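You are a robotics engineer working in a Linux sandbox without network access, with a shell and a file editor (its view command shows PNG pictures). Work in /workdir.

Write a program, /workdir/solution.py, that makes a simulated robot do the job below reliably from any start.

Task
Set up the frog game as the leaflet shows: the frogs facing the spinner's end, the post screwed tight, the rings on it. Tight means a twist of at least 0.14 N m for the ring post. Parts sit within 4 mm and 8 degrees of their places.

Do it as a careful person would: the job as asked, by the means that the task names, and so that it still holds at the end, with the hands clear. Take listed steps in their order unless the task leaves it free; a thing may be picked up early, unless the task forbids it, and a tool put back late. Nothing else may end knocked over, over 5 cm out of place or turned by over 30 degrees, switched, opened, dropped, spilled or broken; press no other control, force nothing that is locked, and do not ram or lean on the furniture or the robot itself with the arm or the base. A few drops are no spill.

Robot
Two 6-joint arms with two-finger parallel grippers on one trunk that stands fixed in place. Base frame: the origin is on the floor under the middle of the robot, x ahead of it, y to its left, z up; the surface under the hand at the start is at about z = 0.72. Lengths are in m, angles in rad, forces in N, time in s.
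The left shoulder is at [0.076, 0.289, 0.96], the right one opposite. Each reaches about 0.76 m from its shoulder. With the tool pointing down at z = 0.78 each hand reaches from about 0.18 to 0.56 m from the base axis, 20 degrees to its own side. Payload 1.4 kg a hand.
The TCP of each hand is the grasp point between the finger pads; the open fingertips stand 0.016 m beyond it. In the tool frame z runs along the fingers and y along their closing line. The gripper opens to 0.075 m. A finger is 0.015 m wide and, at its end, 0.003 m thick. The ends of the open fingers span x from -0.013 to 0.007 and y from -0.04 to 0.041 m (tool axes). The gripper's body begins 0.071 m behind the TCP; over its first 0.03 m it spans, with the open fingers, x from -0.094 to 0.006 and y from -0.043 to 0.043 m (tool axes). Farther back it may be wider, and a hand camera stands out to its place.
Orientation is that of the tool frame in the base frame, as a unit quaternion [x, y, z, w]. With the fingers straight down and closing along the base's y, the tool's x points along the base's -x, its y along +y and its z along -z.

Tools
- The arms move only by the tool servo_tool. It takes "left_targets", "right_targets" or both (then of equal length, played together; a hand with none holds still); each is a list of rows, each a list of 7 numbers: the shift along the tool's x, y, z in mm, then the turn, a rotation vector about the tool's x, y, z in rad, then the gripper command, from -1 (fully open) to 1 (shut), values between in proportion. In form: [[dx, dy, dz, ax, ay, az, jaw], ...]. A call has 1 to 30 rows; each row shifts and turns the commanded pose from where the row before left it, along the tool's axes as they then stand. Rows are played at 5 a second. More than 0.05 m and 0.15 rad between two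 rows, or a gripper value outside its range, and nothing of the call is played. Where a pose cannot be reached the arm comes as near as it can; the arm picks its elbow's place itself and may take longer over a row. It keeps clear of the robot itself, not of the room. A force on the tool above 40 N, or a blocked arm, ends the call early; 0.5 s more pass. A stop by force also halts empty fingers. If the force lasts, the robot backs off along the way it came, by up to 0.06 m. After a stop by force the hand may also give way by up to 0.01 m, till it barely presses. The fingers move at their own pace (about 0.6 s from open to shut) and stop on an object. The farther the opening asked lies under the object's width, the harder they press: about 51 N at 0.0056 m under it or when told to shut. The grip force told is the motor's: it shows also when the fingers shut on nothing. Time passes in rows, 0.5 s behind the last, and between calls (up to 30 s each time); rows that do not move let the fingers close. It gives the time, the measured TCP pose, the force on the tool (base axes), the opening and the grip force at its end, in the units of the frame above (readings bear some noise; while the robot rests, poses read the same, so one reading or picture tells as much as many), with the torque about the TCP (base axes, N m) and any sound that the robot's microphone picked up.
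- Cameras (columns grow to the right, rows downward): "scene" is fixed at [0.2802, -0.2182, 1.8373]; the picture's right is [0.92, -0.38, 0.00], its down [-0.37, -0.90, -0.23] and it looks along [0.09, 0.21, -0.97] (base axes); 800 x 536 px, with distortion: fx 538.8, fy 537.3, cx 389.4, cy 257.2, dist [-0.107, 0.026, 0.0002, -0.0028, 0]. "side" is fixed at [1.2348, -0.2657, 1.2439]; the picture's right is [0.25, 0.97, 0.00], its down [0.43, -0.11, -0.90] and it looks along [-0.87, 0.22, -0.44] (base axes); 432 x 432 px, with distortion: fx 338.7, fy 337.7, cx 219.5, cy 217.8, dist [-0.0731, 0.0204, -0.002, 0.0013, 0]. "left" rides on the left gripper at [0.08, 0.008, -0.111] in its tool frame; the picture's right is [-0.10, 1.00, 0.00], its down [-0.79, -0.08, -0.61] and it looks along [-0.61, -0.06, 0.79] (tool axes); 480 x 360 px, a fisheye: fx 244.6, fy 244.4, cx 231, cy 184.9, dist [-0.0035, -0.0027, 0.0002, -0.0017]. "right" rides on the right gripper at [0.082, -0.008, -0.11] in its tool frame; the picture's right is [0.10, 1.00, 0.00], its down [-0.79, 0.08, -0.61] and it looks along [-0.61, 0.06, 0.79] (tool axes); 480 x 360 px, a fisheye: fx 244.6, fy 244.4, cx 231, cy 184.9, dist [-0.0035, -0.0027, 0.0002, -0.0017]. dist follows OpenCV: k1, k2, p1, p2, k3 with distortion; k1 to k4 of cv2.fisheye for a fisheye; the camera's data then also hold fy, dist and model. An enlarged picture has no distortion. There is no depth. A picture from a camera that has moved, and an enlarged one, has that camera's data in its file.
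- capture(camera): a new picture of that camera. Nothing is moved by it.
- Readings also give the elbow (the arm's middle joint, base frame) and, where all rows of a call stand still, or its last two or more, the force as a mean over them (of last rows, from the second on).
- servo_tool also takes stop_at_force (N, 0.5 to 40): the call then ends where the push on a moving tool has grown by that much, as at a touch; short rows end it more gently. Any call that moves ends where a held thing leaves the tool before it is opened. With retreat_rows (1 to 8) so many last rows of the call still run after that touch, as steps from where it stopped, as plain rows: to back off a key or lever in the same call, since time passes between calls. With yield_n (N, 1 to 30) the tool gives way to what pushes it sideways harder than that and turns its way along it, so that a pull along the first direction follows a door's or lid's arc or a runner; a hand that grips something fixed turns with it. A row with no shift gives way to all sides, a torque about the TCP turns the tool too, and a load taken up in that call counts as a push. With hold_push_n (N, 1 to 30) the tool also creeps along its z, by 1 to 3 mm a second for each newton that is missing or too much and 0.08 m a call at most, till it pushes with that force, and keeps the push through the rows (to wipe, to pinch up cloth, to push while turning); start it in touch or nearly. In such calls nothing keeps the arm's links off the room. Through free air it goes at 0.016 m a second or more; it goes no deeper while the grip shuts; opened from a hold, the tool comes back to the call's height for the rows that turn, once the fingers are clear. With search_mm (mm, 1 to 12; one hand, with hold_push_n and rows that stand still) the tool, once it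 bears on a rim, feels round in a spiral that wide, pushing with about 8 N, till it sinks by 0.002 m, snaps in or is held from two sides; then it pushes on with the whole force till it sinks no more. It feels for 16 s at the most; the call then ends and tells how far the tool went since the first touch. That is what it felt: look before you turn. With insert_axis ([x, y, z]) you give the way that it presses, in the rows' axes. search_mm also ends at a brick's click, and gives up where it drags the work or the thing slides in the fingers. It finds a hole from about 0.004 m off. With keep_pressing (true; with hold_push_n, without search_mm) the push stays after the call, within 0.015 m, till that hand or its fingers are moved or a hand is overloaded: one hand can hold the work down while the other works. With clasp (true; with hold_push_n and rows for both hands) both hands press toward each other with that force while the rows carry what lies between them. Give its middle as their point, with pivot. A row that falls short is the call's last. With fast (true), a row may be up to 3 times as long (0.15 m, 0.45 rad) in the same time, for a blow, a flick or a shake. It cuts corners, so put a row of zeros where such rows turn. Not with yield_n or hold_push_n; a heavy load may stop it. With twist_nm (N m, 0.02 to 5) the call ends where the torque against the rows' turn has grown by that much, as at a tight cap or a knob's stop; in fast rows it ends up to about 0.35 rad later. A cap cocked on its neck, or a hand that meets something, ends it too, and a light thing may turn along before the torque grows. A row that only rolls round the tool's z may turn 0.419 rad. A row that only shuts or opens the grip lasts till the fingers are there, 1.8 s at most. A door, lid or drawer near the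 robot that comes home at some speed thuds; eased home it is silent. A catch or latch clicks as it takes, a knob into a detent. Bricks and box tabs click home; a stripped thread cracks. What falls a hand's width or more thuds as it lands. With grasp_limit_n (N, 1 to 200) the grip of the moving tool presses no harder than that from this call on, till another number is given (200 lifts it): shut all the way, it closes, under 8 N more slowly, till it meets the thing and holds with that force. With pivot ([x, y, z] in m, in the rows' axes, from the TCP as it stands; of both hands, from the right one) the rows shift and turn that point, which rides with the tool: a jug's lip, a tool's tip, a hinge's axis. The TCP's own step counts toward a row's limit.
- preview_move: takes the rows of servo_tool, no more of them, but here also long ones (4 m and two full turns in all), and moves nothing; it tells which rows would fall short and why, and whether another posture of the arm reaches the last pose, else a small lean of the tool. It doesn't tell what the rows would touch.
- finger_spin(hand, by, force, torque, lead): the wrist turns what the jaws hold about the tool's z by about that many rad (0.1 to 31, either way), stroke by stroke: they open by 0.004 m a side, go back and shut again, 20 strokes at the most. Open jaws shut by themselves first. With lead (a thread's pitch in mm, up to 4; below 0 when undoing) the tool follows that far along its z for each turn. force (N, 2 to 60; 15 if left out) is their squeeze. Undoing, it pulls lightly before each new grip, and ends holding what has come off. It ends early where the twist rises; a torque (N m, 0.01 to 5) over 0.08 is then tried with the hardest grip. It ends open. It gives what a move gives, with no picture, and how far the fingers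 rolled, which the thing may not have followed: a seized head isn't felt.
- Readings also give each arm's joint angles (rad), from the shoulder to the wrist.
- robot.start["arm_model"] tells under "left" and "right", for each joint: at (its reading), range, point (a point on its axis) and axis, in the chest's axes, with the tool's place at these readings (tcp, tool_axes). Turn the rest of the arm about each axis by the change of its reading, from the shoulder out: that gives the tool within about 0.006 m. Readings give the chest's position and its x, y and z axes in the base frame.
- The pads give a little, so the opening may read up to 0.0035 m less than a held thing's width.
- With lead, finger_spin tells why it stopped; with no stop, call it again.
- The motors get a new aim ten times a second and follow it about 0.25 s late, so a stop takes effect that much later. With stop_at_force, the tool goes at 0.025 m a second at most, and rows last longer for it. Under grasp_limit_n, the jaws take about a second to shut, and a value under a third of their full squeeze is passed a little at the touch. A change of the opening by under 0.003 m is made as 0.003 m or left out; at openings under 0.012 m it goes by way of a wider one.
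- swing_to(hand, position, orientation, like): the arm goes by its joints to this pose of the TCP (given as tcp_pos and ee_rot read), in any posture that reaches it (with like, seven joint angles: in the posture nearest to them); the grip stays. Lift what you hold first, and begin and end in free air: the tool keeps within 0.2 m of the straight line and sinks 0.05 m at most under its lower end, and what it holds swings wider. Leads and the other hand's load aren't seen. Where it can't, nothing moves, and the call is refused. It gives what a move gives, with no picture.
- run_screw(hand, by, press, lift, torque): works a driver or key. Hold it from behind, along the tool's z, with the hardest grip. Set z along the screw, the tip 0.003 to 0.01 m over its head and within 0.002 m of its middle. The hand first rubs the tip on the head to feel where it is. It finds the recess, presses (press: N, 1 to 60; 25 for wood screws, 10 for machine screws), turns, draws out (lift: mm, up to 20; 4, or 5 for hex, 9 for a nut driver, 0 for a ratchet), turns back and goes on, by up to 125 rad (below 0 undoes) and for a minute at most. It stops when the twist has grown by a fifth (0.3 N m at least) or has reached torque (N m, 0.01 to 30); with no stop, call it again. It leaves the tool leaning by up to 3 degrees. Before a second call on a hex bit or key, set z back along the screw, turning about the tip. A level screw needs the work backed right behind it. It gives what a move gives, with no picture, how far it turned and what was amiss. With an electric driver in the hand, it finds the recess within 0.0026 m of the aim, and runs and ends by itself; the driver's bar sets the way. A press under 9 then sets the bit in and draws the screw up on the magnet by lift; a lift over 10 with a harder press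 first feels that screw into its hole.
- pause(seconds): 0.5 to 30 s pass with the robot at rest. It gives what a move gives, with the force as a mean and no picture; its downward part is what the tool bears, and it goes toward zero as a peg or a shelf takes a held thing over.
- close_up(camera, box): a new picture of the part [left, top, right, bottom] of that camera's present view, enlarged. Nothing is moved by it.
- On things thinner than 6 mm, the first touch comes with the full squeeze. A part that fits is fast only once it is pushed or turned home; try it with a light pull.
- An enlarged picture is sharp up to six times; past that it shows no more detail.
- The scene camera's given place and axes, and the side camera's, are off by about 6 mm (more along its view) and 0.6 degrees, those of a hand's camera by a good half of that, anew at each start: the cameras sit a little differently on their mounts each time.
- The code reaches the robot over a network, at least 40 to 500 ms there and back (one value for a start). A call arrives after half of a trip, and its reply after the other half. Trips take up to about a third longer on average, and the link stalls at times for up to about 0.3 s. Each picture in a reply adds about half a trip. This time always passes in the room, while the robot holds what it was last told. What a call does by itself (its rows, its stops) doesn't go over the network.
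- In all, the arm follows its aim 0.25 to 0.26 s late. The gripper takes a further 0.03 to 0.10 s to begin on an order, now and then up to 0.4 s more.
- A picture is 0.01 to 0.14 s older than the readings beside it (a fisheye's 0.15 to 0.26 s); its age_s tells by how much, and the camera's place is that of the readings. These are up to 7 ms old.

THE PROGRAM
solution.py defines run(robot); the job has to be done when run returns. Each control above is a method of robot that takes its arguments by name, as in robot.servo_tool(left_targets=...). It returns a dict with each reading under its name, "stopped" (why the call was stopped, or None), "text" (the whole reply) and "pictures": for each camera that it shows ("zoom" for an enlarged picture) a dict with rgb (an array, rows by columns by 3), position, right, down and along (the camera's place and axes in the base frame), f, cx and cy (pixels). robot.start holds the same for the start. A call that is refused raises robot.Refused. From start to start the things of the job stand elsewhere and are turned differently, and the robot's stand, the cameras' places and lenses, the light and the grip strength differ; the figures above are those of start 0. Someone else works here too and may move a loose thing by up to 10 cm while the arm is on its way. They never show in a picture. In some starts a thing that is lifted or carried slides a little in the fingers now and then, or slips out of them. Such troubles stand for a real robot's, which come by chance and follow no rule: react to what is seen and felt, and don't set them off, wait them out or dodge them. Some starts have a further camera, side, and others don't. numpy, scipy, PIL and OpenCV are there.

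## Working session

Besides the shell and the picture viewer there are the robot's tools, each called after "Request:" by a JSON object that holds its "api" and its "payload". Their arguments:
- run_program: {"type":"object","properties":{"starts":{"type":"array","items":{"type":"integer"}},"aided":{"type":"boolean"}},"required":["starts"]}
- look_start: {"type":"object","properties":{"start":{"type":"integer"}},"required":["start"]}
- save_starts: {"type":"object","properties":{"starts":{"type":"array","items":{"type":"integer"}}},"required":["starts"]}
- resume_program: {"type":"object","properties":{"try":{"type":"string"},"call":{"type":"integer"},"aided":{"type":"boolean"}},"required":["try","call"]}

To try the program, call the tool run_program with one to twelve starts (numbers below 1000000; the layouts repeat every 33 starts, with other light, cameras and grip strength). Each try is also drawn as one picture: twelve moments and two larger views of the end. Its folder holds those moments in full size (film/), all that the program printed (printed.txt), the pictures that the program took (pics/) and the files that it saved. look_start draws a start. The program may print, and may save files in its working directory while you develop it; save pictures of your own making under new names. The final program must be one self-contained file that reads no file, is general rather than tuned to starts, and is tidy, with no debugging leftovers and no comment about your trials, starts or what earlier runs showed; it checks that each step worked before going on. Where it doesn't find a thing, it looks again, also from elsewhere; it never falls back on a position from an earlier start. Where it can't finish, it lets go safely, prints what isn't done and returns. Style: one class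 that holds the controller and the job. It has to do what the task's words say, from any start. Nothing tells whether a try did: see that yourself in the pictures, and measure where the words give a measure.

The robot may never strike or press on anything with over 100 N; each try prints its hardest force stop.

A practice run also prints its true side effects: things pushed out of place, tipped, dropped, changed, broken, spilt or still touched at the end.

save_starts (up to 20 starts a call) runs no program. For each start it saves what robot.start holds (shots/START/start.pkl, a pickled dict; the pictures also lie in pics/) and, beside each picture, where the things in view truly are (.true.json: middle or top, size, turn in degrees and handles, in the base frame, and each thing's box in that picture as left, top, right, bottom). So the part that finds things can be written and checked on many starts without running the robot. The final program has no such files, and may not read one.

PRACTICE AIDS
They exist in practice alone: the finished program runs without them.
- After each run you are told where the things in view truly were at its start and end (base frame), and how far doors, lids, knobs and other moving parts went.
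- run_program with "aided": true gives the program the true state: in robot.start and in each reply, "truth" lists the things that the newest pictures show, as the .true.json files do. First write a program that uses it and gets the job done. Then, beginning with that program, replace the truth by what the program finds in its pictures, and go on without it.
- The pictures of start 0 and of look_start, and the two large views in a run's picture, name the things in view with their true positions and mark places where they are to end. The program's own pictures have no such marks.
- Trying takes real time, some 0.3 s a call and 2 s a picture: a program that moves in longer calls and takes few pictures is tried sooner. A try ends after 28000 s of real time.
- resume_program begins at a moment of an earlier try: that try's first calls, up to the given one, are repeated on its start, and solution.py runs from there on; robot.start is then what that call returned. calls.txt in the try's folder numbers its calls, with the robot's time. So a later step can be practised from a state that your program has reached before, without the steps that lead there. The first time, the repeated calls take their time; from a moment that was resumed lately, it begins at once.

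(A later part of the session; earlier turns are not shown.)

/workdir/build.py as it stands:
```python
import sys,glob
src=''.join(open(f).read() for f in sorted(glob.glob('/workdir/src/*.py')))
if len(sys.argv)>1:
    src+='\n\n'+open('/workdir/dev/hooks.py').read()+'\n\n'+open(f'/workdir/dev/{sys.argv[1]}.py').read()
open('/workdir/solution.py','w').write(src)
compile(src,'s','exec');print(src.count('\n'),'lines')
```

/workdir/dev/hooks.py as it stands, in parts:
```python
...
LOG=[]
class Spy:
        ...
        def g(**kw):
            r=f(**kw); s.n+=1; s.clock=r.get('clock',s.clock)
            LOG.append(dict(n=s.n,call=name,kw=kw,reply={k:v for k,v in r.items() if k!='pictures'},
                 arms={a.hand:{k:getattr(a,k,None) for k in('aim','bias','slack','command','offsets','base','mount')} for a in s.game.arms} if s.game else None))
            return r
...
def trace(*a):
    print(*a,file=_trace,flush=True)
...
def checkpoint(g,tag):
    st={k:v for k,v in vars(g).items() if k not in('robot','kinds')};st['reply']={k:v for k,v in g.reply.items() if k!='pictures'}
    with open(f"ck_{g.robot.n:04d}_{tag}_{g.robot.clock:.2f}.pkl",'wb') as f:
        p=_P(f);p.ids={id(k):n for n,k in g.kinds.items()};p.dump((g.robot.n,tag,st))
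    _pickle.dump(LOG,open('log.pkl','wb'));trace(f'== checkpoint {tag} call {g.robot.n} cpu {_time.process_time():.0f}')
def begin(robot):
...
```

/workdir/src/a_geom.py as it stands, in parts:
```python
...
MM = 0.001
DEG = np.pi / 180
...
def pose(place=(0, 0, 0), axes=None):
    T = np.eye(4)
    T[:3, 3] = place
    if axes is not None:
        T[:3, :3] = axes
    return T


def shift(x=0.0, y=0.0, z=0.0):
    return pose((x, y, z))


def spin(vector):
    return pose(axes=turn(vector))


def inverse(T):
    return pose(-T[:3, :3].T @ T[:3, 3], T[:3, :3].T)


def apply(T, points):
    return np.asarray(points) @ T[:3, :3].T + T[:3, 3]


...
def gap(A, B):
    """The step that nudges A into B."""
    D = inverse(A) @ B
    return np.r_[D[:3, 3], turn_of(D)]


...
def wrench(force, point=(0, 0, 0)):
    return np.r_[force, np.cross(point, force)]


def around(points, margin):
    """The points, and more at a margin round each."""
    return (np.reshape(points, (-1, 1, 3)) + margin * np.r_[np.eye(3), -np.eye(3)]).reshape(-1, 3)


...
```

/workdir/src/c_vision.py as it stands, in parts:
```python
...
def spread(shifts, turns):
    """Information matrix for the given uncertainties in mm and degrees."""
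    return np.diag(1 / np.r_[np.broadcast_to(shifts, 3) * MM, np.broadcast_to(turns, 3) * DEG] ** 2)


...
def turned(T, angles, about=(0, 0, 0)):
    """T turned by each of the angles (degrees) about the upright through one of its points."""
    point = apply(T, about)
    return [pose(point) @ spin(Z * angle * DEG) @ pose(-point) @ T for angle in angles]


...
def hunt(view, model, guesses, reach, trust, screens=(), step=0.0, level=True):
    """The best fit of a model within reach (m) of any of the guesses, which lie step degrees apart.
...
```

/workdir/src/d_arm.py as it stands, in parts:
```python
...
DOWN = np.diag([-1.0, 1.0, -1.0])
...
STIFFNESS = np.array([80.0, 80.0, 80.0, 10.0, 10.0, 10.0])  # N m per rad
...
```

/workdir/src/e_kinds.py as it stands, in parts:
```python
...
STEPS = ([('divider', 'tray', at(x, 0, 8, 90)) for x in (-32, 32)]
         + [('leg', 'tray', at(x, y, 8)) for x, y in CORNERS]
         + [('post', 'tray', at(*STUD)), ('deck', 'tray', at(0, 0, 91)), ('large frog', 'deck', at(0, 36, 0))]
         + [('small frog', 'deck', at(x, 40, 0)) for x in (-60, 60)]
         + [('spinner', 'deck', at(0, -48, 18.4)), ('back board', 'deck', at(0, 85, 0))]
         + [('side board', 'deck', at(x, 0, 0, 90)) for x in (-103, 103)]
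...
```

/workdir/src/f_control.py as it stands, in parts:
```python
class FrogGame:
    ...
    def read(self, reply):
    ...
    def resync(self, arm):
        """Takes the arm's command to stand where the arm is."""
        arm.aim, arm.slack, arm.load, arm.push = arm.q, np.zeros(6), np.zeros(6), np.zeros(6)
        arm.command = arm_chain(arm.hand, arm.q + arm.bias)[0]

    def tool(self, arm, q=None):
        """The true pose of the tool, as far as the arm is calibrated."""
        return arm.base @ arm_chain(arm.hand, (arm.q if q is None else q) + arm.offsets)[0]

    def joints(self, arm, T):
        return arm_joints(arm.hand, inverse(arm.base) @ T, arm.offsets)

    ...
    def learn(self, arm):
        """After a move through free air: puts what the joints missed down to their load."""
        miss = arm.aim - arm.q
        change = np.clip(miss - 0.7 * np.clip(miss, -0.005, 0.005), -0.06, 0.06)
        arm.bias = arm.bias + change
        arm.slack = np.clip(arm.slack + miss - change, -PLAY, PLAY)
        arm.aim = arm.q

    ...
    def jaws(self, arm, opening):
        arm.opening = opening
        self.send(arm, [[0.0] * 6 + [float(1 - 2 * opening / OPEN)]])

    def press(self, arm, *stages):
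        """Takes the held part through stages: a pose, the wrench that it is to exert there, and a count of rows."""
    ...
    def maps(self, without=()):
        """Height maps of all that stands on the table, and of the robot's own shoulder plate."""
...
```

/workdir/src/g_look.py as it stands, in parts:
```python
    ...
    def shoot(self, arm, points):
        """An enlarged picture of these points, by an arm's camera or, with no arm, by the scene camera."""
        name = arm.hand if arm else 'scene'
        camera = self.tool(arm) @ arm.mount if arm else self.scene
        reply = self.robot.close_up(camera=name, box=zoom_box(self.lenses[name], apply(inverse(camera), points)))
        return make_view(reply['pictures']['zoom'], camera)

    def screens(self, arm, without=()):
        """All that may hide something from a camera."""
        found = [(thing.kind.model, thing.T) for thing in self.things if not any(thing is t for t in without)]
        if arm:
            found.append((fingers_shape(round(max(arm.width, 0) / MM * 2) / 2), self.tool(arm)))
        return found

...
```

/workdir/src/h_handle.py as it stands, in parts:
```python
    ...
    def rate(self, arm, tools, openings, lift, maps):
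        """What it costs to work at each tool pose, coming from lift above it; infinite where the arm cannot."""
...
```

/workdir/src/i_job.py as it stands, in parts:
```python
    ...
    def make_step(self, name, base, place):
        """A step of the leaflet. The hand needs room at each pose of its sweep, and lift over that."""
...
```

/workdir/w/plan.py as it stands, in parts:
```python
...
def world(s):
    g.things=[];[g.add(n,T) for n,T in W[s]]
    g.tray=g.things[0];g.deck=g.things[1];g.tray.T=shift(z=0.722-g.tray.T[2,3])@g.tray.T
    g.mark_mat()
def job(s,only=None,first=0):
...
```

```bash
cd /workdir && cat runs/029_start0/trace.txt | cut -c1-900
```

```text
resumed /workdir/runs/025_start0/ck_0284_6_531.80.pkl
[284 532s] plan post hand=right cost=16.99 rest=True tilt=7.5
[287 544s] locate post sup=0.76 n=42 sh=0.21 off=[ 1.08 -1.92 -1.09 -0.9   0.15  1.76]
[289 548s] at grip miss=[-0.32 -0.27  0.3   0.01 -0.12  0.23]
[290 550s] shut width=61.2 miss=[-0.1   0.15  0.38 -0.06  0.11 -0.18]
[294 562s] held post sup=0.87 n=181 sh=0.90 off=[ 1.74 -0.78  0.45  0.25  0.2  -0.4 ] slid=False
[298 568s] plan post hand=right cost=7.63 rest=True tilt=47.5
[300 574s] locate post sup=0.86 n=200 sh=1.00 off=[ 1.92  0.57 -2.07  0.56  0.03  0.32]
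[306 582s] at grip miss=[-2.79  0.08  0.45 -0.05 -0.51  0.13]
[307 584s] shut width=10.4 miss=[-2.54  1.71  0.19 -0.27 -0.5   0.09]
[310 592s] held post sup=0.93 n=70 sh=0.41 off=[ 0.82 -0.11  0.98  0.09 -0.36  0.01] slid=False
[314 599s] plan post hand=right cost=3.16 rest=False tilt=0.0
[316 602s] locate post sup=0.94 n=200 sh=1.00 off=[-1.15 -0.34 -2.64 -0.12  0.5   0.82]
[318 606s] at grip miss=[-0.03  0.32 -0.49  0.    0.1  -0.07]
[319 607s] shut width=10.4 miss=[-0.11 -0.11  0.49 -0.1   0.12 -0.18]
== checkpoint held call 320 cpu 10
[322 615s] held post sup=0.73 n=146 sh=0.73 off=[-0.37 -0.3  -0.3   0.08  0.05 -0.09] slid=False
[322 615s] locate tray sup=0.85 n=248 sh=0.26 off=[ 0.18 -0.49 -0.63  0.04  0.11  0.05]
over [-0.12 -0.46 15.64 -0.22 -0.12 -0.06]
landed [ 0.23 -0.36  7.27  0.12  0.11 -0.16]
jiggled [ 0.24 -0.48  5.47 -0.11 -0.04  0.15]
pressed [-0.23 -0.98  1.21 -0.17  0.38  0.13]
side [1. 0. 0.] [ 1.92 -1.98  1.31 -0.33 -0.17 -0.02]
side [-1. -0. -0.] [-1.97 -0.48  1.95 -0.03  0.57  0.16]
side [0. 1. 0.] [0.12 0.44 2.12 0.06 0.19 0.16]
side [-0. -1. -0.] [-1.15 -3.51  1.21 -0.55  0.24  0.21]
pressed [ 0.04 -0.7   1.99 -0.17  0.28  0.15]
== checkpoint on call 332 cpu 11
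['clock: 640.6', 'right_tcp_pos: [0.3152, -0.0759, 0.7934]', 'right_ee_rot: [-0.367, 0.93, 0.021, 0.035]', 'right_contact_force: [-0.5, 0.1, -1.4]', 'right_mean force: [-0.7, 0.12, -1.61]', 'right_moment: [0.01, -0.02, 0.02]', 'right_gripper_width: 0.0187', 'right_grip_force: 0.1', 'right_joint angles: [0.717, 0.557, 0.0, 1.88, 0.625, 1.553, -0.033]', 'right_elbow: [0.1798, -0.1951, 1.1839]', 'fingers rolled: 1.501', 'strokes: 2'] [  3.87  -3.89   4.12  -1.08   0.17 -85.36]
[334 641s] post sup=0.83 n=195 sh=0.97 off=[ 0.45 -0.06  2.8   0.3   0.35 36.35]
['clock: 723.2', 'right_tcp_pos: [0.3111, -0.0831, 0.8035]', 'right_ee_rot: [0.579, 0.815, 0.001, -0.019]', 'right_contact_force: [-5.7, -2.5, 4.7]', 'right_mean force: [-4.92, -1.93, 4.34]', 'right_moment: [-0.1, -0.38, -0.13]', 'right_gripper_width: 0.0745', 'right_grip_force: 0.0', 'right_joint angles: [0.565, 0.412, 0.0, 2.082, 0.66, 1.536, 1.801]', 'right_elbow: [0.1661, -0.233, 1.2021]', 'fingers rolled: 1.763', 'strokes: 4'] [  8.96 -23.02  13.76  -2.86   7.67 160.51]
[336 723s] post sup=0.80 n=221 sh=1.00 off=[ 0.17 -0.34  4.48  0.34 -1.07 11.47]
['clock: 796.7', 'right_tcp_pos: [0.3142, -0.0865, 0.7935]', 'right_ee_rot: [0.384, 0.922, 0.038, 0.008]', 'right_contact_force: [0.5, 0.2, 0.2]', 'right_mean force: [0.14, 0.64, 0.19]', 'right_moment: [0.05, 0.0, -0.01]', 'right_gripper_width: 0.0749', 'right_grip_force: 0.1', 'right_joint angles: [0.553, 0.438, 0.0, 2.094, 0.538, 1.538, 1.344]', 'right_elbow: [0.1722, -0.2311, 1.199]', 'fingers rolled: 0.454', 'strokes: 3'] [  11.68  -14.41    2.88   -2.11   -2.01 -173.65]
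[338 797s] post sup=0.85 n=222 sh=1.00 off=[ 3.65  1.03  2.12  0.11 -0.69 42.83]
['clock: 887.2', 'right_tcp_pos: [0.3275, -0.0721, 0.7896]', 'right_ee_rot: [0.427, 0.904, -0.008, -0.007]', 'right_contact_force: [-0.8, 0.3, 1.9]', 'right_mean force: [-1.96, -0.24, 1.29]', 'right_moment: [-0.17, 0.09, 0.42]', 'right_gripper_width: 0.0169', 'right_grip_force: 10.5', 'right_joint angles: [0.579, 0.555, 0.0, 1.915, 0.693, 1.567, 1.463]', 'right_elbow: [0.193, -0.2132, 1.1839]', 'fingers rolled: 0.0', 'strokes: 1', 'stopped: the grip shut on nothing'] [   1.92   -4.82    0.91    4.58   -7.91 -178.81]
[340 887s] post sup=0.84 n=177 sh=0.89 off=[ 4.73  1.16  1.63 -0.24 -0.67 38.63]
```

```bash
cd /workdir && cat > w/t2.py <<'EOF'
from plan import *
for s in range(12):
    world(s);job(s,[]) if 0 else None
    for i in range(6):
        step=g.make_step(*STEPS[i]);t=[t for t in g.things if t.kind is step.kind and not t.placed][0];t.T=step.base.T@step.place;t.placed=True
    step=g.make_step(*STEPS[6]);maps=g.maps()
    tools=np.array([step.base.T@step.place@shift(z=0.058)@spin(Z*a*DEG)@pose(axes=DOWN) for a in range(0,360,10)])
    for arm in g.arms:
        c=g.rate(arm,tools,np.full(36,0.024),0.02,maps)
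        print(s,arm.hand[0],''.join('.' if g.joints(arm,t)[1]<0.04 else '#' if not np.isfinite(x) else str(min(9,int(x))) for x,t in zip(c,tools)),np.round(tools[0,:2,3],3))
EOF
python3 w/t2.py
```

```text
0 l 144##########111............10001111 [ 0.329 -0.089]
0 r .43##########0000000000004.......... [ 0.329 -0.089]
1 l 113##########011............20000000 [ 0.313 -0.024]
1 r ..4##########0000000000000.......... [ 0.313 -0.024]
2 l 133#########31101............2001100 [0.387 0.004]
2 r ..3#########31100000000001.......... [0.387 0.004]
3 l 002##########0012...........21000000 [0.289 0.02 ]
3 r ...##########01100000000011......... [0.289 0.02 ]
4 l 11###########0011............1000000 [0.365 0.012]
4 r ..###########1110001000001.......... [0.365 0.012]
5 l 022#########200001............100000 [0.385 0.074]
5 r ..5#######.........#211000.......... [0.385 0.074]
6 l ..........###110............400112#. [ 0.381 -0.084]
6 r .13##########000000000001........... [ 0.381 -0.084]
7 l 023#########200001............100000 [0.389 0.067]
7 r ..4#######.........4111001.......... [0.389 0.067]
8 l 002##########0011............1000000 [0.331 0.018]
8 r ..5##########11100010000004......... [0.331 0.018]
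9 l 133#########3111............10001000 [ 0.323 -0.081]
9 r .43#########20000000000002.......... [ 0.323 -0.081]
10 l 113##########1111............1000000 [ 0.384 -0.03 ]
10 r .33##########1110000000003.......... [ 0.384 -0.03 ]
11 l ................#............#...... [ 0.439 -0.088]
11 r 312#########3110000100003........... [ 0.439 -0.088]
```

```bash
cd /workdir && cat > dev/p13.py <<'EOF'
def run(robot):
    g,tag=begin(robot)
    try:
        step=g.make_step(*STEPS[6])
        plan=g.held_plan;arm=[a for a in g.arms if a.hand==plan.hand][0]
        goal=step.base.T@step.place@plan.turn
        def rd():return gap(goal,g.tool(arm)@arm.grip)/([MM]*3+[DEG]*3)
        angles=np.arange(-30,31)*0.1
        tools=np.array([goal@spin(-Z*a)@inverse(arm.grip) for a in angles])
        bad=np.flatnonzero(~(g.rate(arm,tools,np.full(len(tools),0.024),0.005,g.maps())<2))
        lo,hi=angles[bad[bad<30].max()+1],angles[bad[bad>30].min()-1]
        trace('range',lo,hi);lo=max(lo,hi-2.2)
        at=0;seat=goal@shift(z=0.002)
        def look():
            view=g.shoot(arm,around(apply(goal,step.kind.model.corners),0.01))
            fit=hunt(view,step.kind.model,turned(seat,np.arange(0,60,10)),0.008,spread((0.5,0.5,4),(0.5,0.5,10)),g.screens(arm,[arm.held]),10,level=False)
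            off=gap(goal,fit.T)/([MM]*3+[DEG]*3);off[5]=(-off[5])%60
            g.note('post',view,step.kind.model,fit,off=off)
        force=15
        for k in range(16):
            g.read(g.robot.servo_tool(**{arm.hand+'_targets':[[0.]*6+[1.]]},grasp_limit_n=force));arm.opening=0
            n=int((hi-at)/0.14)+1
            g.press(arm,(seat@spin(-Z*(at+0.05)),wrench(-2*Z),2),(seat@spin(-Z*hi),wrench(-2*Z),n),(seat@spin(-Z*hi),np.zeros(6),2))
            lag=(arm.aim-arm.q)*STIFFNESS
            trace(k,'F',force,g.reply[arm.hand+'_grip_force'],'w',arm.width/MM,'lag',lag,'M',g.reply[arm.hand+'_moment'],rd(),[l for l in g.reply['text'].split('\n') if not l.startswith(('left','chest','right'))])
            g.jaws(arm,0.022)
            g.press(arm,(seat@spin(-Z*lo),np.zeros(6),int((hi-lo)/0.14)+1));at=lo
            look()
            if lag[5]>0.07:
                checkpoint(g,'snug');force+=6
                if lag[5]>0.3:break
    except RuntimeError as e: print('FAILED',e);trace(_tb.format_exc())
    finally:_pickle.dump(LOG,open('log.pkl','wb'))
EOF
python3 build.py p13; ls runs/029_start0/ck*; grep -n "^33[0-3]" runs/029_start0/calls.txt | cut -c1-200
```

```text
1812 lines
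runs/029_start0/ck_0320_held_608.80.pkl
runs/029_start0/ck_0332_on_633.70.pkl
330:330 631.1 s servo_tool
331:331 632.4 s servo_tool
332:332 633.7 s servo_tool
333:333 640.6 s finger_spin
```

Request:
{"api": "resume_program", "payload": {"try": "029_start0", "call": 332}}

```text
start 0: the program ran to its end; ended at 827 s after 80 calls; force stops 0; side effects: none; picture: runs/030_start0/film.png
truly, at the start (base frame, m): green game deck middle [0.474, 0.294, 0.76], turned -96.0 degrees; blue lane divider middle [0.555, -0.171, 0.748], turned -13.0 degrees; red side board middle [0.538, -0.245, 0.763], turned -13.0 degrees; blue lane divider middle [0.546, -0.208, 0.748], turned -13.0 degrees; red side board middle [0.529, -0.282, 0.763], turned -13.0 degrees; yellow back board middle [0.521, -0.319, 0.783], turned -13.0 degrees; game leg middle [0.284, 0.327, 0.77], turned -82.0 degrees; game leg middle [0.291, 0.275, 0.77], turned -82.0 degrees; game leg middle [0.298, 0.224, 0.77], turned -82.0 degrees; game leg middle [0.305, 0.172, 0.77], turned -82.0 degrees; large brass frog middle [0.628, -0.41, 0.749], turned 162.0 degrees; small brass frog middle [0.416, -0.392, 0.742], turned 47.0 degrees; small brass frog middle [0.408, -0.178, 0.742], turned -52.0 degrees; paddle spinner middle [0.341, -0.357, 0.73], turned -96.0 degrees; brass throwing ring middle [0.332, -0.254, 0.724], turned -20.0 degrees; brass throwing ring middle [0.554, -0.459, 0.724], turned -103.0 degrees
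truly, at the end (base frame, m): green game deck middle [0.474, 0.294, 0.76], turned -96.0 degrees; blue lane divider middle [0.454, -0.032, 0.752], turned 0.0 degrees; red side board middle [0.538, -0.245, 0.763], turned -13.0 degrees; blue lane divider middle [0.454, 0.032, 0.752], turned 0.0 degrees; red side board middle [0.529, -0.282, 0.763], turned -13.0 degrees; yellow back board middle [0.521, -0.319, 0.783], turned -13.0 degrees; game leg middle [0.372, 0.103, 0.775], turned 180.0 degrees; game leg middle [0.371, -0.102, 0.775], turned -90.0 degrees; game leg middle [0.537, -0.104, 0.775], turned 180.0 degrees; game leg middle [0.538, 0.103, 0.775], turned 0.0 degrees; large brass frog middle [0.628, -0.41, 0.749], turned 162.0 degrees; small brass frog middle [0.416, -0.392, 0.742], turned 47.0 degrees; small brass frog middle [0.408, -0.178, 0.742], turned -52.0 degrees; paddle spinner middle [0.341, -0.357, 0.73], turned -96.0 degrees; brass throwing ring middle [0.332, -0.254, 0.724], turned -20.0 degrees; brass throwing ring middle [0.554, -0.459, 0.724], turned -103.0 degrees
```

```bash
cd /workdir && cat runs/030_start0/trace.txt | cut -c1-400
```

```text
resumed /workdir/runs/029_start0/ck_0332_on_633.70.pkl
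range -0.30000000000000004 1.7000000000000002
0 F 15 17.3 w 10.8 lag [-0.22 -0.14 -0.2   0.03  0.02  0.  ] M [0.01, 0.04, 0.04] [ -0.02  -0.79   0.9    0.11  -0.08 -97.26] ['clock: 642.1']
[337 647s] post sup=0.88 n=196 sh=0.89 off=[-0.34 -1.03  1.2  -0.39  0.59 37.6 ]
1 F 15 23.3 w 10.8 lag [-0.07  0.43 -0.38 -0.04  0.01  0.  ] M [-0.03, 0.07, 0.04] [  1.26  -1.73   3.06   0.04  -0.23 -97.37] ['clock: 654.3']
[342 659s] post sup=0.89 n=191 sh=0.86 off=[-0.16 -1.03  0.19 -0.39  0.55 32.2 ]
2 F 15 22.0 w 10.8 lag [-0.03  0.43 -0.21 -0.06  0.01 -0.01] M [-0.03, 0.06, 0.07] [  1.23  -1.36   3.52   0.04  -0.23 -97.32] ['clock: 666.0']
[347 671s] post sup=0.86 n=192 sh=0.86 off=[-0.39 -0.63  0.26 -0.34  0.59 25.48]
3 F 15 21.6 w 10.8 lag [-0.08  0.75 -0.68  0.01  0.03 -0.02] M [0.07, 0.05, 0.05] [  1.14  -0.94   3.45   0.17   0.1  -97.26] ['clock: 678.1']
[352 683s] post sup=0.87 n=194 sh=0.87 off=[-0.8  -1.   -0.17 -0.28  0.75 16.28]
4 F 15 22.9 w 10.399999999999999 lag [-0.2   0.8  -0.52 -0.04  0.04 -0.02] M [0.0, 0.08, 0.03] [  1.25  -1.22   4.17   0.26  -0.02 -97.13] ['clock: 690.0']
[357 695s] post sup=0.87 n=190 sh=0.86 off=[-0.26 -0.9  -0.38 -0.35  0.63  9.33]
5 F 15 22.2 w 10.399999999999999 lag [ 0.    0.89 -0.66 -0.01  0.01 -0.03] M [-0.08, 0.06, 0.04] [  1.16  -0.83   4.13   0.07   0.14 -97.23] ['clock: 701.9']
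[362 707s] post sup=0.89 n=171 sh=0.85 off=[-0.42 -0.53 -0.47 -0.54  0.44  3.17]
6 F 15 23.3 w 10.399999999999999 lag [-0.14  0.83 -0.65 -0.    0.04  0.02] M [0.02, 0.09, 0.05] [  0.92  -0.93   3.85   0.23   0.14 -97.42] ['clock: 713.8']
[367 719s] post sup=0.91 n=172 sh=0.86 off=[-0.35 -0.78 -0.8  -0.53  0.48 58.03]
7 F 15 9.3 w 11.2 lag [-0.25  1.29 -0.9   0.    0.05  0.02] M [0.04, 0.0, 0.03] [  0.91  -0.99   5.1    0.36   0.32 -97.36] ['clock: 725.8']
[372 731s] post sup=0.91 n=173 sh=0.87 off=[-0.61 -0.84 -1.05 -0.57  0.58 48.11]
8 F 15 21.3 w 10.399999999999999 lag [-0.2   0.97 -0.64 -0.01  0.06  0.02] M [-0.03, 0.0, 0.08] [  1.14  -0.72   4.44   0.39   0.16 -97.36] ['clock: 737.7']
[377 743s] post sup=0.89 n=175 sh=0.88 off=[-0.16 -1.11 -1.7  -0.6   0.5  40.05]
9 F 15 24.0 w 10.399999999999999 lag [-0.23  1.22 -0.71  0.02  0.05  0.04] M [0.1, 0.08, 0.05] [ -0.07   0.03   5.14   0.33   0.54 -97.47] ['clock: 749.5']
[382 755s] post sup=0.89 n=175 sh=0.88 off=[-0.36 -0.89 -1.83 -0.48  0.44 42.05]
10 F 15 21.9 w 10.399999999999999 lag [-0.19  1.29 -1.08  0.09  0.02 -0.02] M [0.0, 0.06, 0.01] [ -0.33   0.11   4.39   0.17   0.75 -97.18] ['clock: 761.6']
[387 767s] post sup=0.88 n=174 sh=0.87 off=[-0.23 -1.   -2.06 -0.54  0.46 42.51]
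11 F 15 20.4 w 10.399999999999999 lag [-0.17  1.35 -1.29  0.1   0.04  0.02] M [0.01, 0.0, 0.06] [  0.4   -0.2    4.14   0.3    0.69 -97.41] ['clock: 773.5']
[392 779s] post sup=0.86 n=182 sh=0.91 off=[-0.53 -1.31 -1.56 -0.56  0.44 42.24]
12 F 15 23.5 w 10.399999999999999 lag [-0.18  1.4  -1.17  0.08  0.03 -0.03] M [0.08, 0.07, 0.06] [  0.15  -0.05   4.63   0.23   0.72 -97.12] ['clock: 785.4']
[397 790s] post sup=0.89 n=178 sh=0.89 off=[-0.33 -0.58 -1.76 -0.45  0.43 42.85]
13 F 15 21.1 w 10.399999999999999 lag [-0.17  1.63 -1.45  0.12  0.02  0.04] M [0.06, 0.08, 0.04] [ -0.42  -0.17   4.76   0.15   0.93 -97.47] ['clock: 797.4']
[402 802s] post sup=0.89 n=177 sh=0.89 off=[-0.4  -0.79 -1.74 -0.5   0.51 42.84]
14 F 15 21.2 w 10.399999999999999 lag [-0.21  1.95 -1.73  0.16  0.04  0.06] M [-0.02, 0.07, -0.01] [ -0.51   0.33   5.26   0.31   1.21 -97.61] ['clock: 809.3']
[407 814s] post sup=0.87 n=181 sh=0.91 off=[-0.11 -1.05 -1.69 -0.69  0.48 42.88]
15 F 15 8.7 w 10.8 lag [-0.19  1.75 -1.69  0.14  0.05  0.06] M [0.03, 0.02, 0.01] [  0.38  -0.22   4.69   0.37   0.93 -97.61] ['clock: 821.2']
[412 826s] post sup=0.87 n=179 sh=0.90 off=[-0.53 -0.55 -1.21 -0.54  0.57 42.77]
```

```bash
cd /workdir && cat > dev/p13.py <<'EOF'
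def run(robot):
    g,tag=begin(robot)
    try:
        step=g.make_step(*STEPS[6])
        plan=g.held_plan;arm=[a for a in g.arms if a.hand==plan.hand][0]
        goal=step.base.T@step.place@plan.turn
        def rd():return gap(goal,g.tool(arm)@arm.grip)/([MM]*3+[DEG]*3)
        lo,hi=-0.3,1.7
        at=0;seat=goal@shift(z=0.002)
        def look():
            view=g.shoot(arm,around(apply(goal,step.kind.model.corners),0.01))
            fit=hunt(view,step.kind.model,turned(seat,np.arange(0,60,10)),0.008,spread((0.5,0.5,4),(0.5,0.5,10)),g.screens(arm,[arm.held]),10,level=False)
            off=gap(goal,fit.T)/([MM]*3+[DEG]*3);off[5]=(-off[5])%60
            g.note('post',view,step.kind.model,fit,off=off)
        def tell(k):
            lag=(arm.aim-arm.q)*STIFFNESS
            trace(k,'F',g.reply[arm.hand+'_grip_force'],'w',round(arm.width/MM,1),'lag',lag,'M',g.reply[arm.hand+'_moment'],rd(),[l for l in g.reply['text'].split('\n') if not l.startswith(('left','chest','right'))])
        def shut(force):
            g.read(g.robot.servo_tool(**{arm.hand+'_targets':[[0.]*6+[1.]]},grasp_limit_n=force));arm.opening=0
        def back():
            g.jaws(arm,0.022)
            g.press(arm,(seat@spin(-Z*lo),np.zeros(6),15),(seat@spin(-Z*lo),np.zeros(6),1));g.learn(arm)
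        if tag=='on':
          for k in range(10):
            shut(15)
            g.press(arm,(seat@spin(-Z*(at+0.05)),wrench(-2*Z),2),(seat@spin(-Z*hi),np.zeros(6),15))
            tell(k);back();at=lo
          look();checkpoint(g,'snug')
        for force in (30,200):
            shut(force)
            for a in (0.05,0.1,0.2,0.4,0.8):
                g.press(arm,(seat@spin(-Z*(lo+a)),np.zeros(6),3));tell((force,a))
            g.press(arm,(seat@spin(-Z*(lo+a)),np.zeros(6),5));tell('still')
            back();look()
        for tw in (0.1,0.15,0.2,0.3,0.45):
            shut(200)
            r=g.read(g.robot.servo_tool(**{arm.hand+'_targets':[[0,0,0,0,0,0.03,1.]]*25},twist_nm=tw));tell(('twist',tw))
            g.resync(arm);back();look()
    except RuntimeError as e: print('FAILED',e);trace(_tb.format_exc())
    finally:_pickle.dump(LOG,open('log.pkl','wb'))
EOF
python3 build.py p13
```

```text
1819 lines
```

Request:
{"api": "resume_program", "payload": {"try": "029_start0", "call": 332}}

```text
start 0: the program ran to its end; ended at 838 s after 86 calls; force stops 0; side effects: none; picture: runs/031_start0/film.png
truly, at the start (base frame, m): green game deck middle [0.474, 0.294, 0.76], turned -96.0 degrees; blue lane divider middle [0.555, -0.171, 0.748], turned -13.0 degrees; red side board middle [0.538, -0.245, 0.763], turned -13.0 degrees; blue lane divider middle [0.546, -0.208, 0.748], turned -13.0 degrees; red side board middle [0.529, -0.282, 0.763], turned -13.0 degrees; yellow back board middle [0.521, -0.319, 0.783], turned -13.0 degrees; game leg middle [0.284, 0.327, 0.77], turned -82.0 degrees; game leg middle [0.291, 0.275, 0.77], turned -82.0 degrees; game leg middle [0.298, 0.224, 0.77], turned -82.0 degrees; game leg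 middle [0.305, 0.172, 0.77], turned -82.0 degrees; large brass frog middle [0.628, -0.41, 0.749], turned 162.0 degrees; small brass frog middle [0.416, -0.392, 0.742], turned 47.0 degrees; small brass frog middle [0.408, -0.178, 0.742], turned -52.0 degrees; paddle spinner middle [0.341, -0.357, 0.73], turned -96.0 degrees; brass throwing ring middle [0.332, -0.254, 0.724], turned -20.0 degrees; brass throwing ring middle [0.554, -0.459, 0.724], turned -103.0 degrees
truly, at the end (base frame, m): green game deck middle [0.474, 0.294, 0.76], turned -96.0 degrees; blue lane divider middle [0.454, -0.032, 0.752], turned 0.0 degrees; red side board middle [0.538, -0.245, 0.763], turned -13.0 degrees; blue lane divider middle [0.454, 0.032, 0.752], turned 0.0 degrees; red side board middle [0.529, -0.282, 0.763], turned -13.0 degrees; yellow back board middle [0.521, -0.319, 0.783], turned -13.0 degrees; game leg middle [0.372, 0.103, 0.775], turned 180.0 degrees; game leg middle [0.371, -0.102, 0.775], turned -90.0 degrees; game leg middle [0.537, -0.104, 0.775], turned 180.0 degrees; game leg middle [0.538, 0.103, 0.775], turned 0.0 degrees; large brass frog middle [0.628, -0.41, 0.749], turned 162.0 degrees; small brass frog middle [0.416, -0.392, 0.742], turned 47.0 degrees; small brass frog middle [0.408, -0.178, 0.742], turned -52.0 degrees; paddle spinner middle [0.341, -0.357, 0.73], turned -96.0 degrees; brass throwing ring middle [0.332, -0.254, 0.724], turned -20.0 degrees; brass throwing ring middle [0.554, -0.459, 0.724], turned -103.0 degrees
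```

```bash
cd /workdir && cat runs/031_start0/trace.txt | cut -c1-400
```

```text
resumed /workdir/runs/029_start0/ck_0332_on_633.70.pkl
0 F 17.3 w 10.8 lag [-0.09 -0.38 -0.01 -0.02  0.03 -0.05] M [0.09, -0.05, 0.03] [  1.53  -1.14   0.6    0.15  -0.47 -97.05] ['clock: 640.7']
1 F 22.6 w 10.4 lag [-0.16  0.24  0.01 -0.09  0.02 -0.07] M [0.05, 0.0, 0.05] [  1.18  -1.38   3.32   0.1   -0.35 -96.88] ['clock: 651.8']
2 F 21.5 w 10.8 lag [-0.03  0.13 -0.16 -0.04  0.   -0.06] M [0.05, 0.02, 0.06] [  1.27  -1.22   2.36   0.    -0.29 -97.05] ['clock: 662.7']
3 F 22.4 w 10.8 lag [-0.18  0.23 -0.3  -0.04  0.04 -0.05] M [0.01, 0.11, 0.07] [  1.71  -1.47   2.45   0.25  -0.32 -96.99] ['clock: 673.8']
4 F 23.7 w 10.8 lag [-0.09  0.01  0.02 -0.1   0.02 -0.1 ] M [-0.02, 0.09, 0.05] [  2.07  -1.82   2.49   0.08  -0.6  -96.8 ] ['clock: 684.9']
5 F 21.4 w 10.8 lag [-0.08  0.26 -0.51  0.01  0.03 -0.03] M [0.01, 0.07, 0.05] [  1.54  -1.23   1.93   0.16  -0.17 -97.16] ['clock: 695.8']
6 F 22.5 w 10.8 lag [-0.33 -0.14 -0.14 -0.04  0.02 -0.13] M [0.15, 0.02, 0.07] [  1.31  -1.94   1.31   0.15  -0.48 -96.44] ['clock: 706.6']
7 F 22.5 w 10.8 lag [-0.05 -0.05  0.08 -0.07  0.01 -0.08] M [0.13, 0.02, 0.06] [  1.47  -1.16   2.29   0.06  -0.44 -96.94] ['clock: 717.8']
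8 F 23.5 w 10.8 lag [-0.16 -0.18  0.26 -0.07  0.01 -0.12] M [-0.03, 0.07, 0.07] [  0.81  -0.79   2.12   0.06  -0.38 -96.61] ['clock: 728.9']
9 F 23.0 w 10.4 lag [-0.13 -0.24  0.04 -0.06  0.01 -0.11] M [0.09, 0.02, 0.1] [  1.66  -1.66   1.42   0.05  -0.57 -96.67] ['clock: 740.2']
[373 746s] post sup=0.88 n=166 sh=0.83 off=[-0.1  -0.81 -1.18 -0.62  0.54 43.82]
== checkpoint snug call 373 cpu 4
(30, 0.05) F 26.0 w 10.4 lag [ 0.18  0.02 -0.52  0.04 -0.03 -0.21] M [-0.05, -0.01, 0.09] [ 0.53 -0.66  0.7  -0.19  0.06 15.41] ['clock: 749.4']
(30, 0.1) F 26.8 w 10.4 lag [ 0.09 -0.08 -0.27  0.03 -0.04 -0.17] M [0.01, -0.01, 0.12] [-0.15 -0.58  0.93 -0.21  0.09 12.38] ['clock: 750.7']
(30, 0.2) F 27.6 w 10.4 lag [-0.19 -0.22 -0.02 -0.01  0.01 -0.15] M [0.12, -0.03, 0.12] [-0.31 -0.64  1.12 -0.13 -0.17  6.74] ['clock: 752.5']
(30, 0.4) F 27.5 w 10.4 lag [-0.09 -0.02 -0.35  0.02 -0.01 -0.16] M [0.01, -0.02, 0.08] [ 0.09 -0.84  1.04 -0.15 -0.05 -4.75] ['clock: 753.9']
(30, 0.8) F 27.8 w 10.4 lag [-0.25  0.23 -0.82  0.1  -0.01 -0.21] M [-0.04, 0.1, 0.14] [ -0.33  -0.73   0.81   0.01   0.14 -27.27] ['clock: 755.2']
still F 27.9 w 10.4 lag [-0.25  0.27 -0.88  0.11 -0.01 -0.19] M [0.0, 0.01, 0.05] [ -0.4   -0.71   0.8    0.04   0.19 -27.38] ['clock: 756.9']
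[383 762s] post sup=0.87 n=168 sh=0.84 off=[-0.31 -0.88 -1.38 -0.61  0.5  45.25]
(200, 0.05) F 50.7 w 10.4 lag [ 0.11 -0.04 -0.11 -0.03 -0.03 -0.17] M [0.08, -0.01, 0.16] [ 0.39 -0.9   1.45 -0.32 -0.04 15.22] ['clock: 765.0']
(200, 0.1) F 51.1 w 10.4 lag [-0.04 -0.07 -0.03 -0.05 -0.04 -0.25] M [0.05, -0.01, 0.14] [-0.23 -1.42  1.46 -0.43 -0.07 12.94] ['clock: 766.4']
(200, 0.2) F 51.3 w 10.4 lag [-0.16 -0.26  0.2  -0.08  0.   -0.19] M [0.12, -0.09, 0.2] [ 0.3  -1.16  1.49 -0.35 -0.35  6.95] ['clock: 767.7']
(200, 0.4) F 51.4 w 10.4 lag [-0.03  0.04 -0.27 -0.01 -0.03 -0.23] M [0.06, -0.06, 0.22] [ 0.09 -0.82  1.44 -0.24 -0.06 -4.41] ['clock: 769.0']
(200, 0.8) F 51.2 w 10.4 lag [-0.1  -0.2   0.08 -0.04 -0.01 -0.2 ] M [0.02, 0.0, 0.21] [  0.34  -0.48   1.48  -0.2   -0.27 -27.41] ['clock: 770.3']
still F 50.7 w 10.4 lag [-0.12 -0.14  0.07 -0.04 -0.01 -0.21] M [0.07, -0.1, 0.19] [  0.2   -0.45   1.68  -0.19  -0.25 -27.37] ['clock: 772.0']
[393 777s] post sup=0.88 n=172 sh=0.86 off=[-0.35 -1.18 -1.31 -0.63  0.52 54.11]
('twist', 0.1) F 50.7 w 10.4 lag [ 0.13 -1.64  2.63 -0.04 -0.1   1.85] M [0.03, 0.06, -0.14] [-0.57 -0.39  1.59 -0.16  0.52  6.86] ['clock: 781.8', 'stopped in row 8 (right hand): the torque grew by the amount asked; the commanded pose is now the measured one']
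[398 787s] post sup=0.89 n=162 sh=0.81 off=[-0.06 -0.19 -1.7  -0.47  0.54 54.32]
('twist', 0.15) F 51.0 w 10.1 lag [-0.13 -2.09  3.5  -0.16 -0.1   2.3 ] M [-0.03, 0.02, 0.0] [-0.27 -0.33  2.71 -0.07  0.3   4.36] ['clock: 792.7', 'stopped in row 10 (right hand): the torque grew by the amount asked; the commanded pose is now the measured one']
[403 798s] post sup=0.87 n=158 sh=0.79 off=[-0.07 -0.67 -0.71 -0.75  0.61 54.4 ]
('twist', 0.2) F 50.7 w 10.4 lag [-0.04 -3.02  5.02 -0.24 -0.07  3.01] M [0.09, -0.01, -0.02] [ 1.52  1.26  3.01 -0.03  0.08 -0.04] ['clock: 804.9', 'stopped in row 12 (right hand): the torque grew by the amount asked; the commanded pose is now the measured one']
[408 810s] post sup=0.89 n=158 sh=0.79 off=[ 0.1  -0.44 -1.29 -0.57  0.56 54.4 ]
('twist', 0.3) F 51.1 w 10.1 lag [ 1.33 -6.45 10.83 -0.48 -0.13  7.06] M [-0.03, 0.1, 0.15] [  1.31   0.15   2.97  -0.1    0.57 -24.33] ['clock: 819.8']
[413 825s] post sup=0.86 n=157 sh=0.79 off=[-0.4  -0.19 -0.79 -0.57  0.55 54.5 ]
('twist', 0.45) F 50.8 w 10.4 lag [ 1.54 -6.56 10.66 -0.54 -0.06  7.02] M [0.0, 0.03, 0.12] [  5.61   1.72   5.26   0.16  -0.36 -25.54] ['clock: 832.9']
[418 838s] post sup=0.89 n=155 sh=0.78 off=[-0.25 -0.63 -0.91 -0.68  0.61 54.33]
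```

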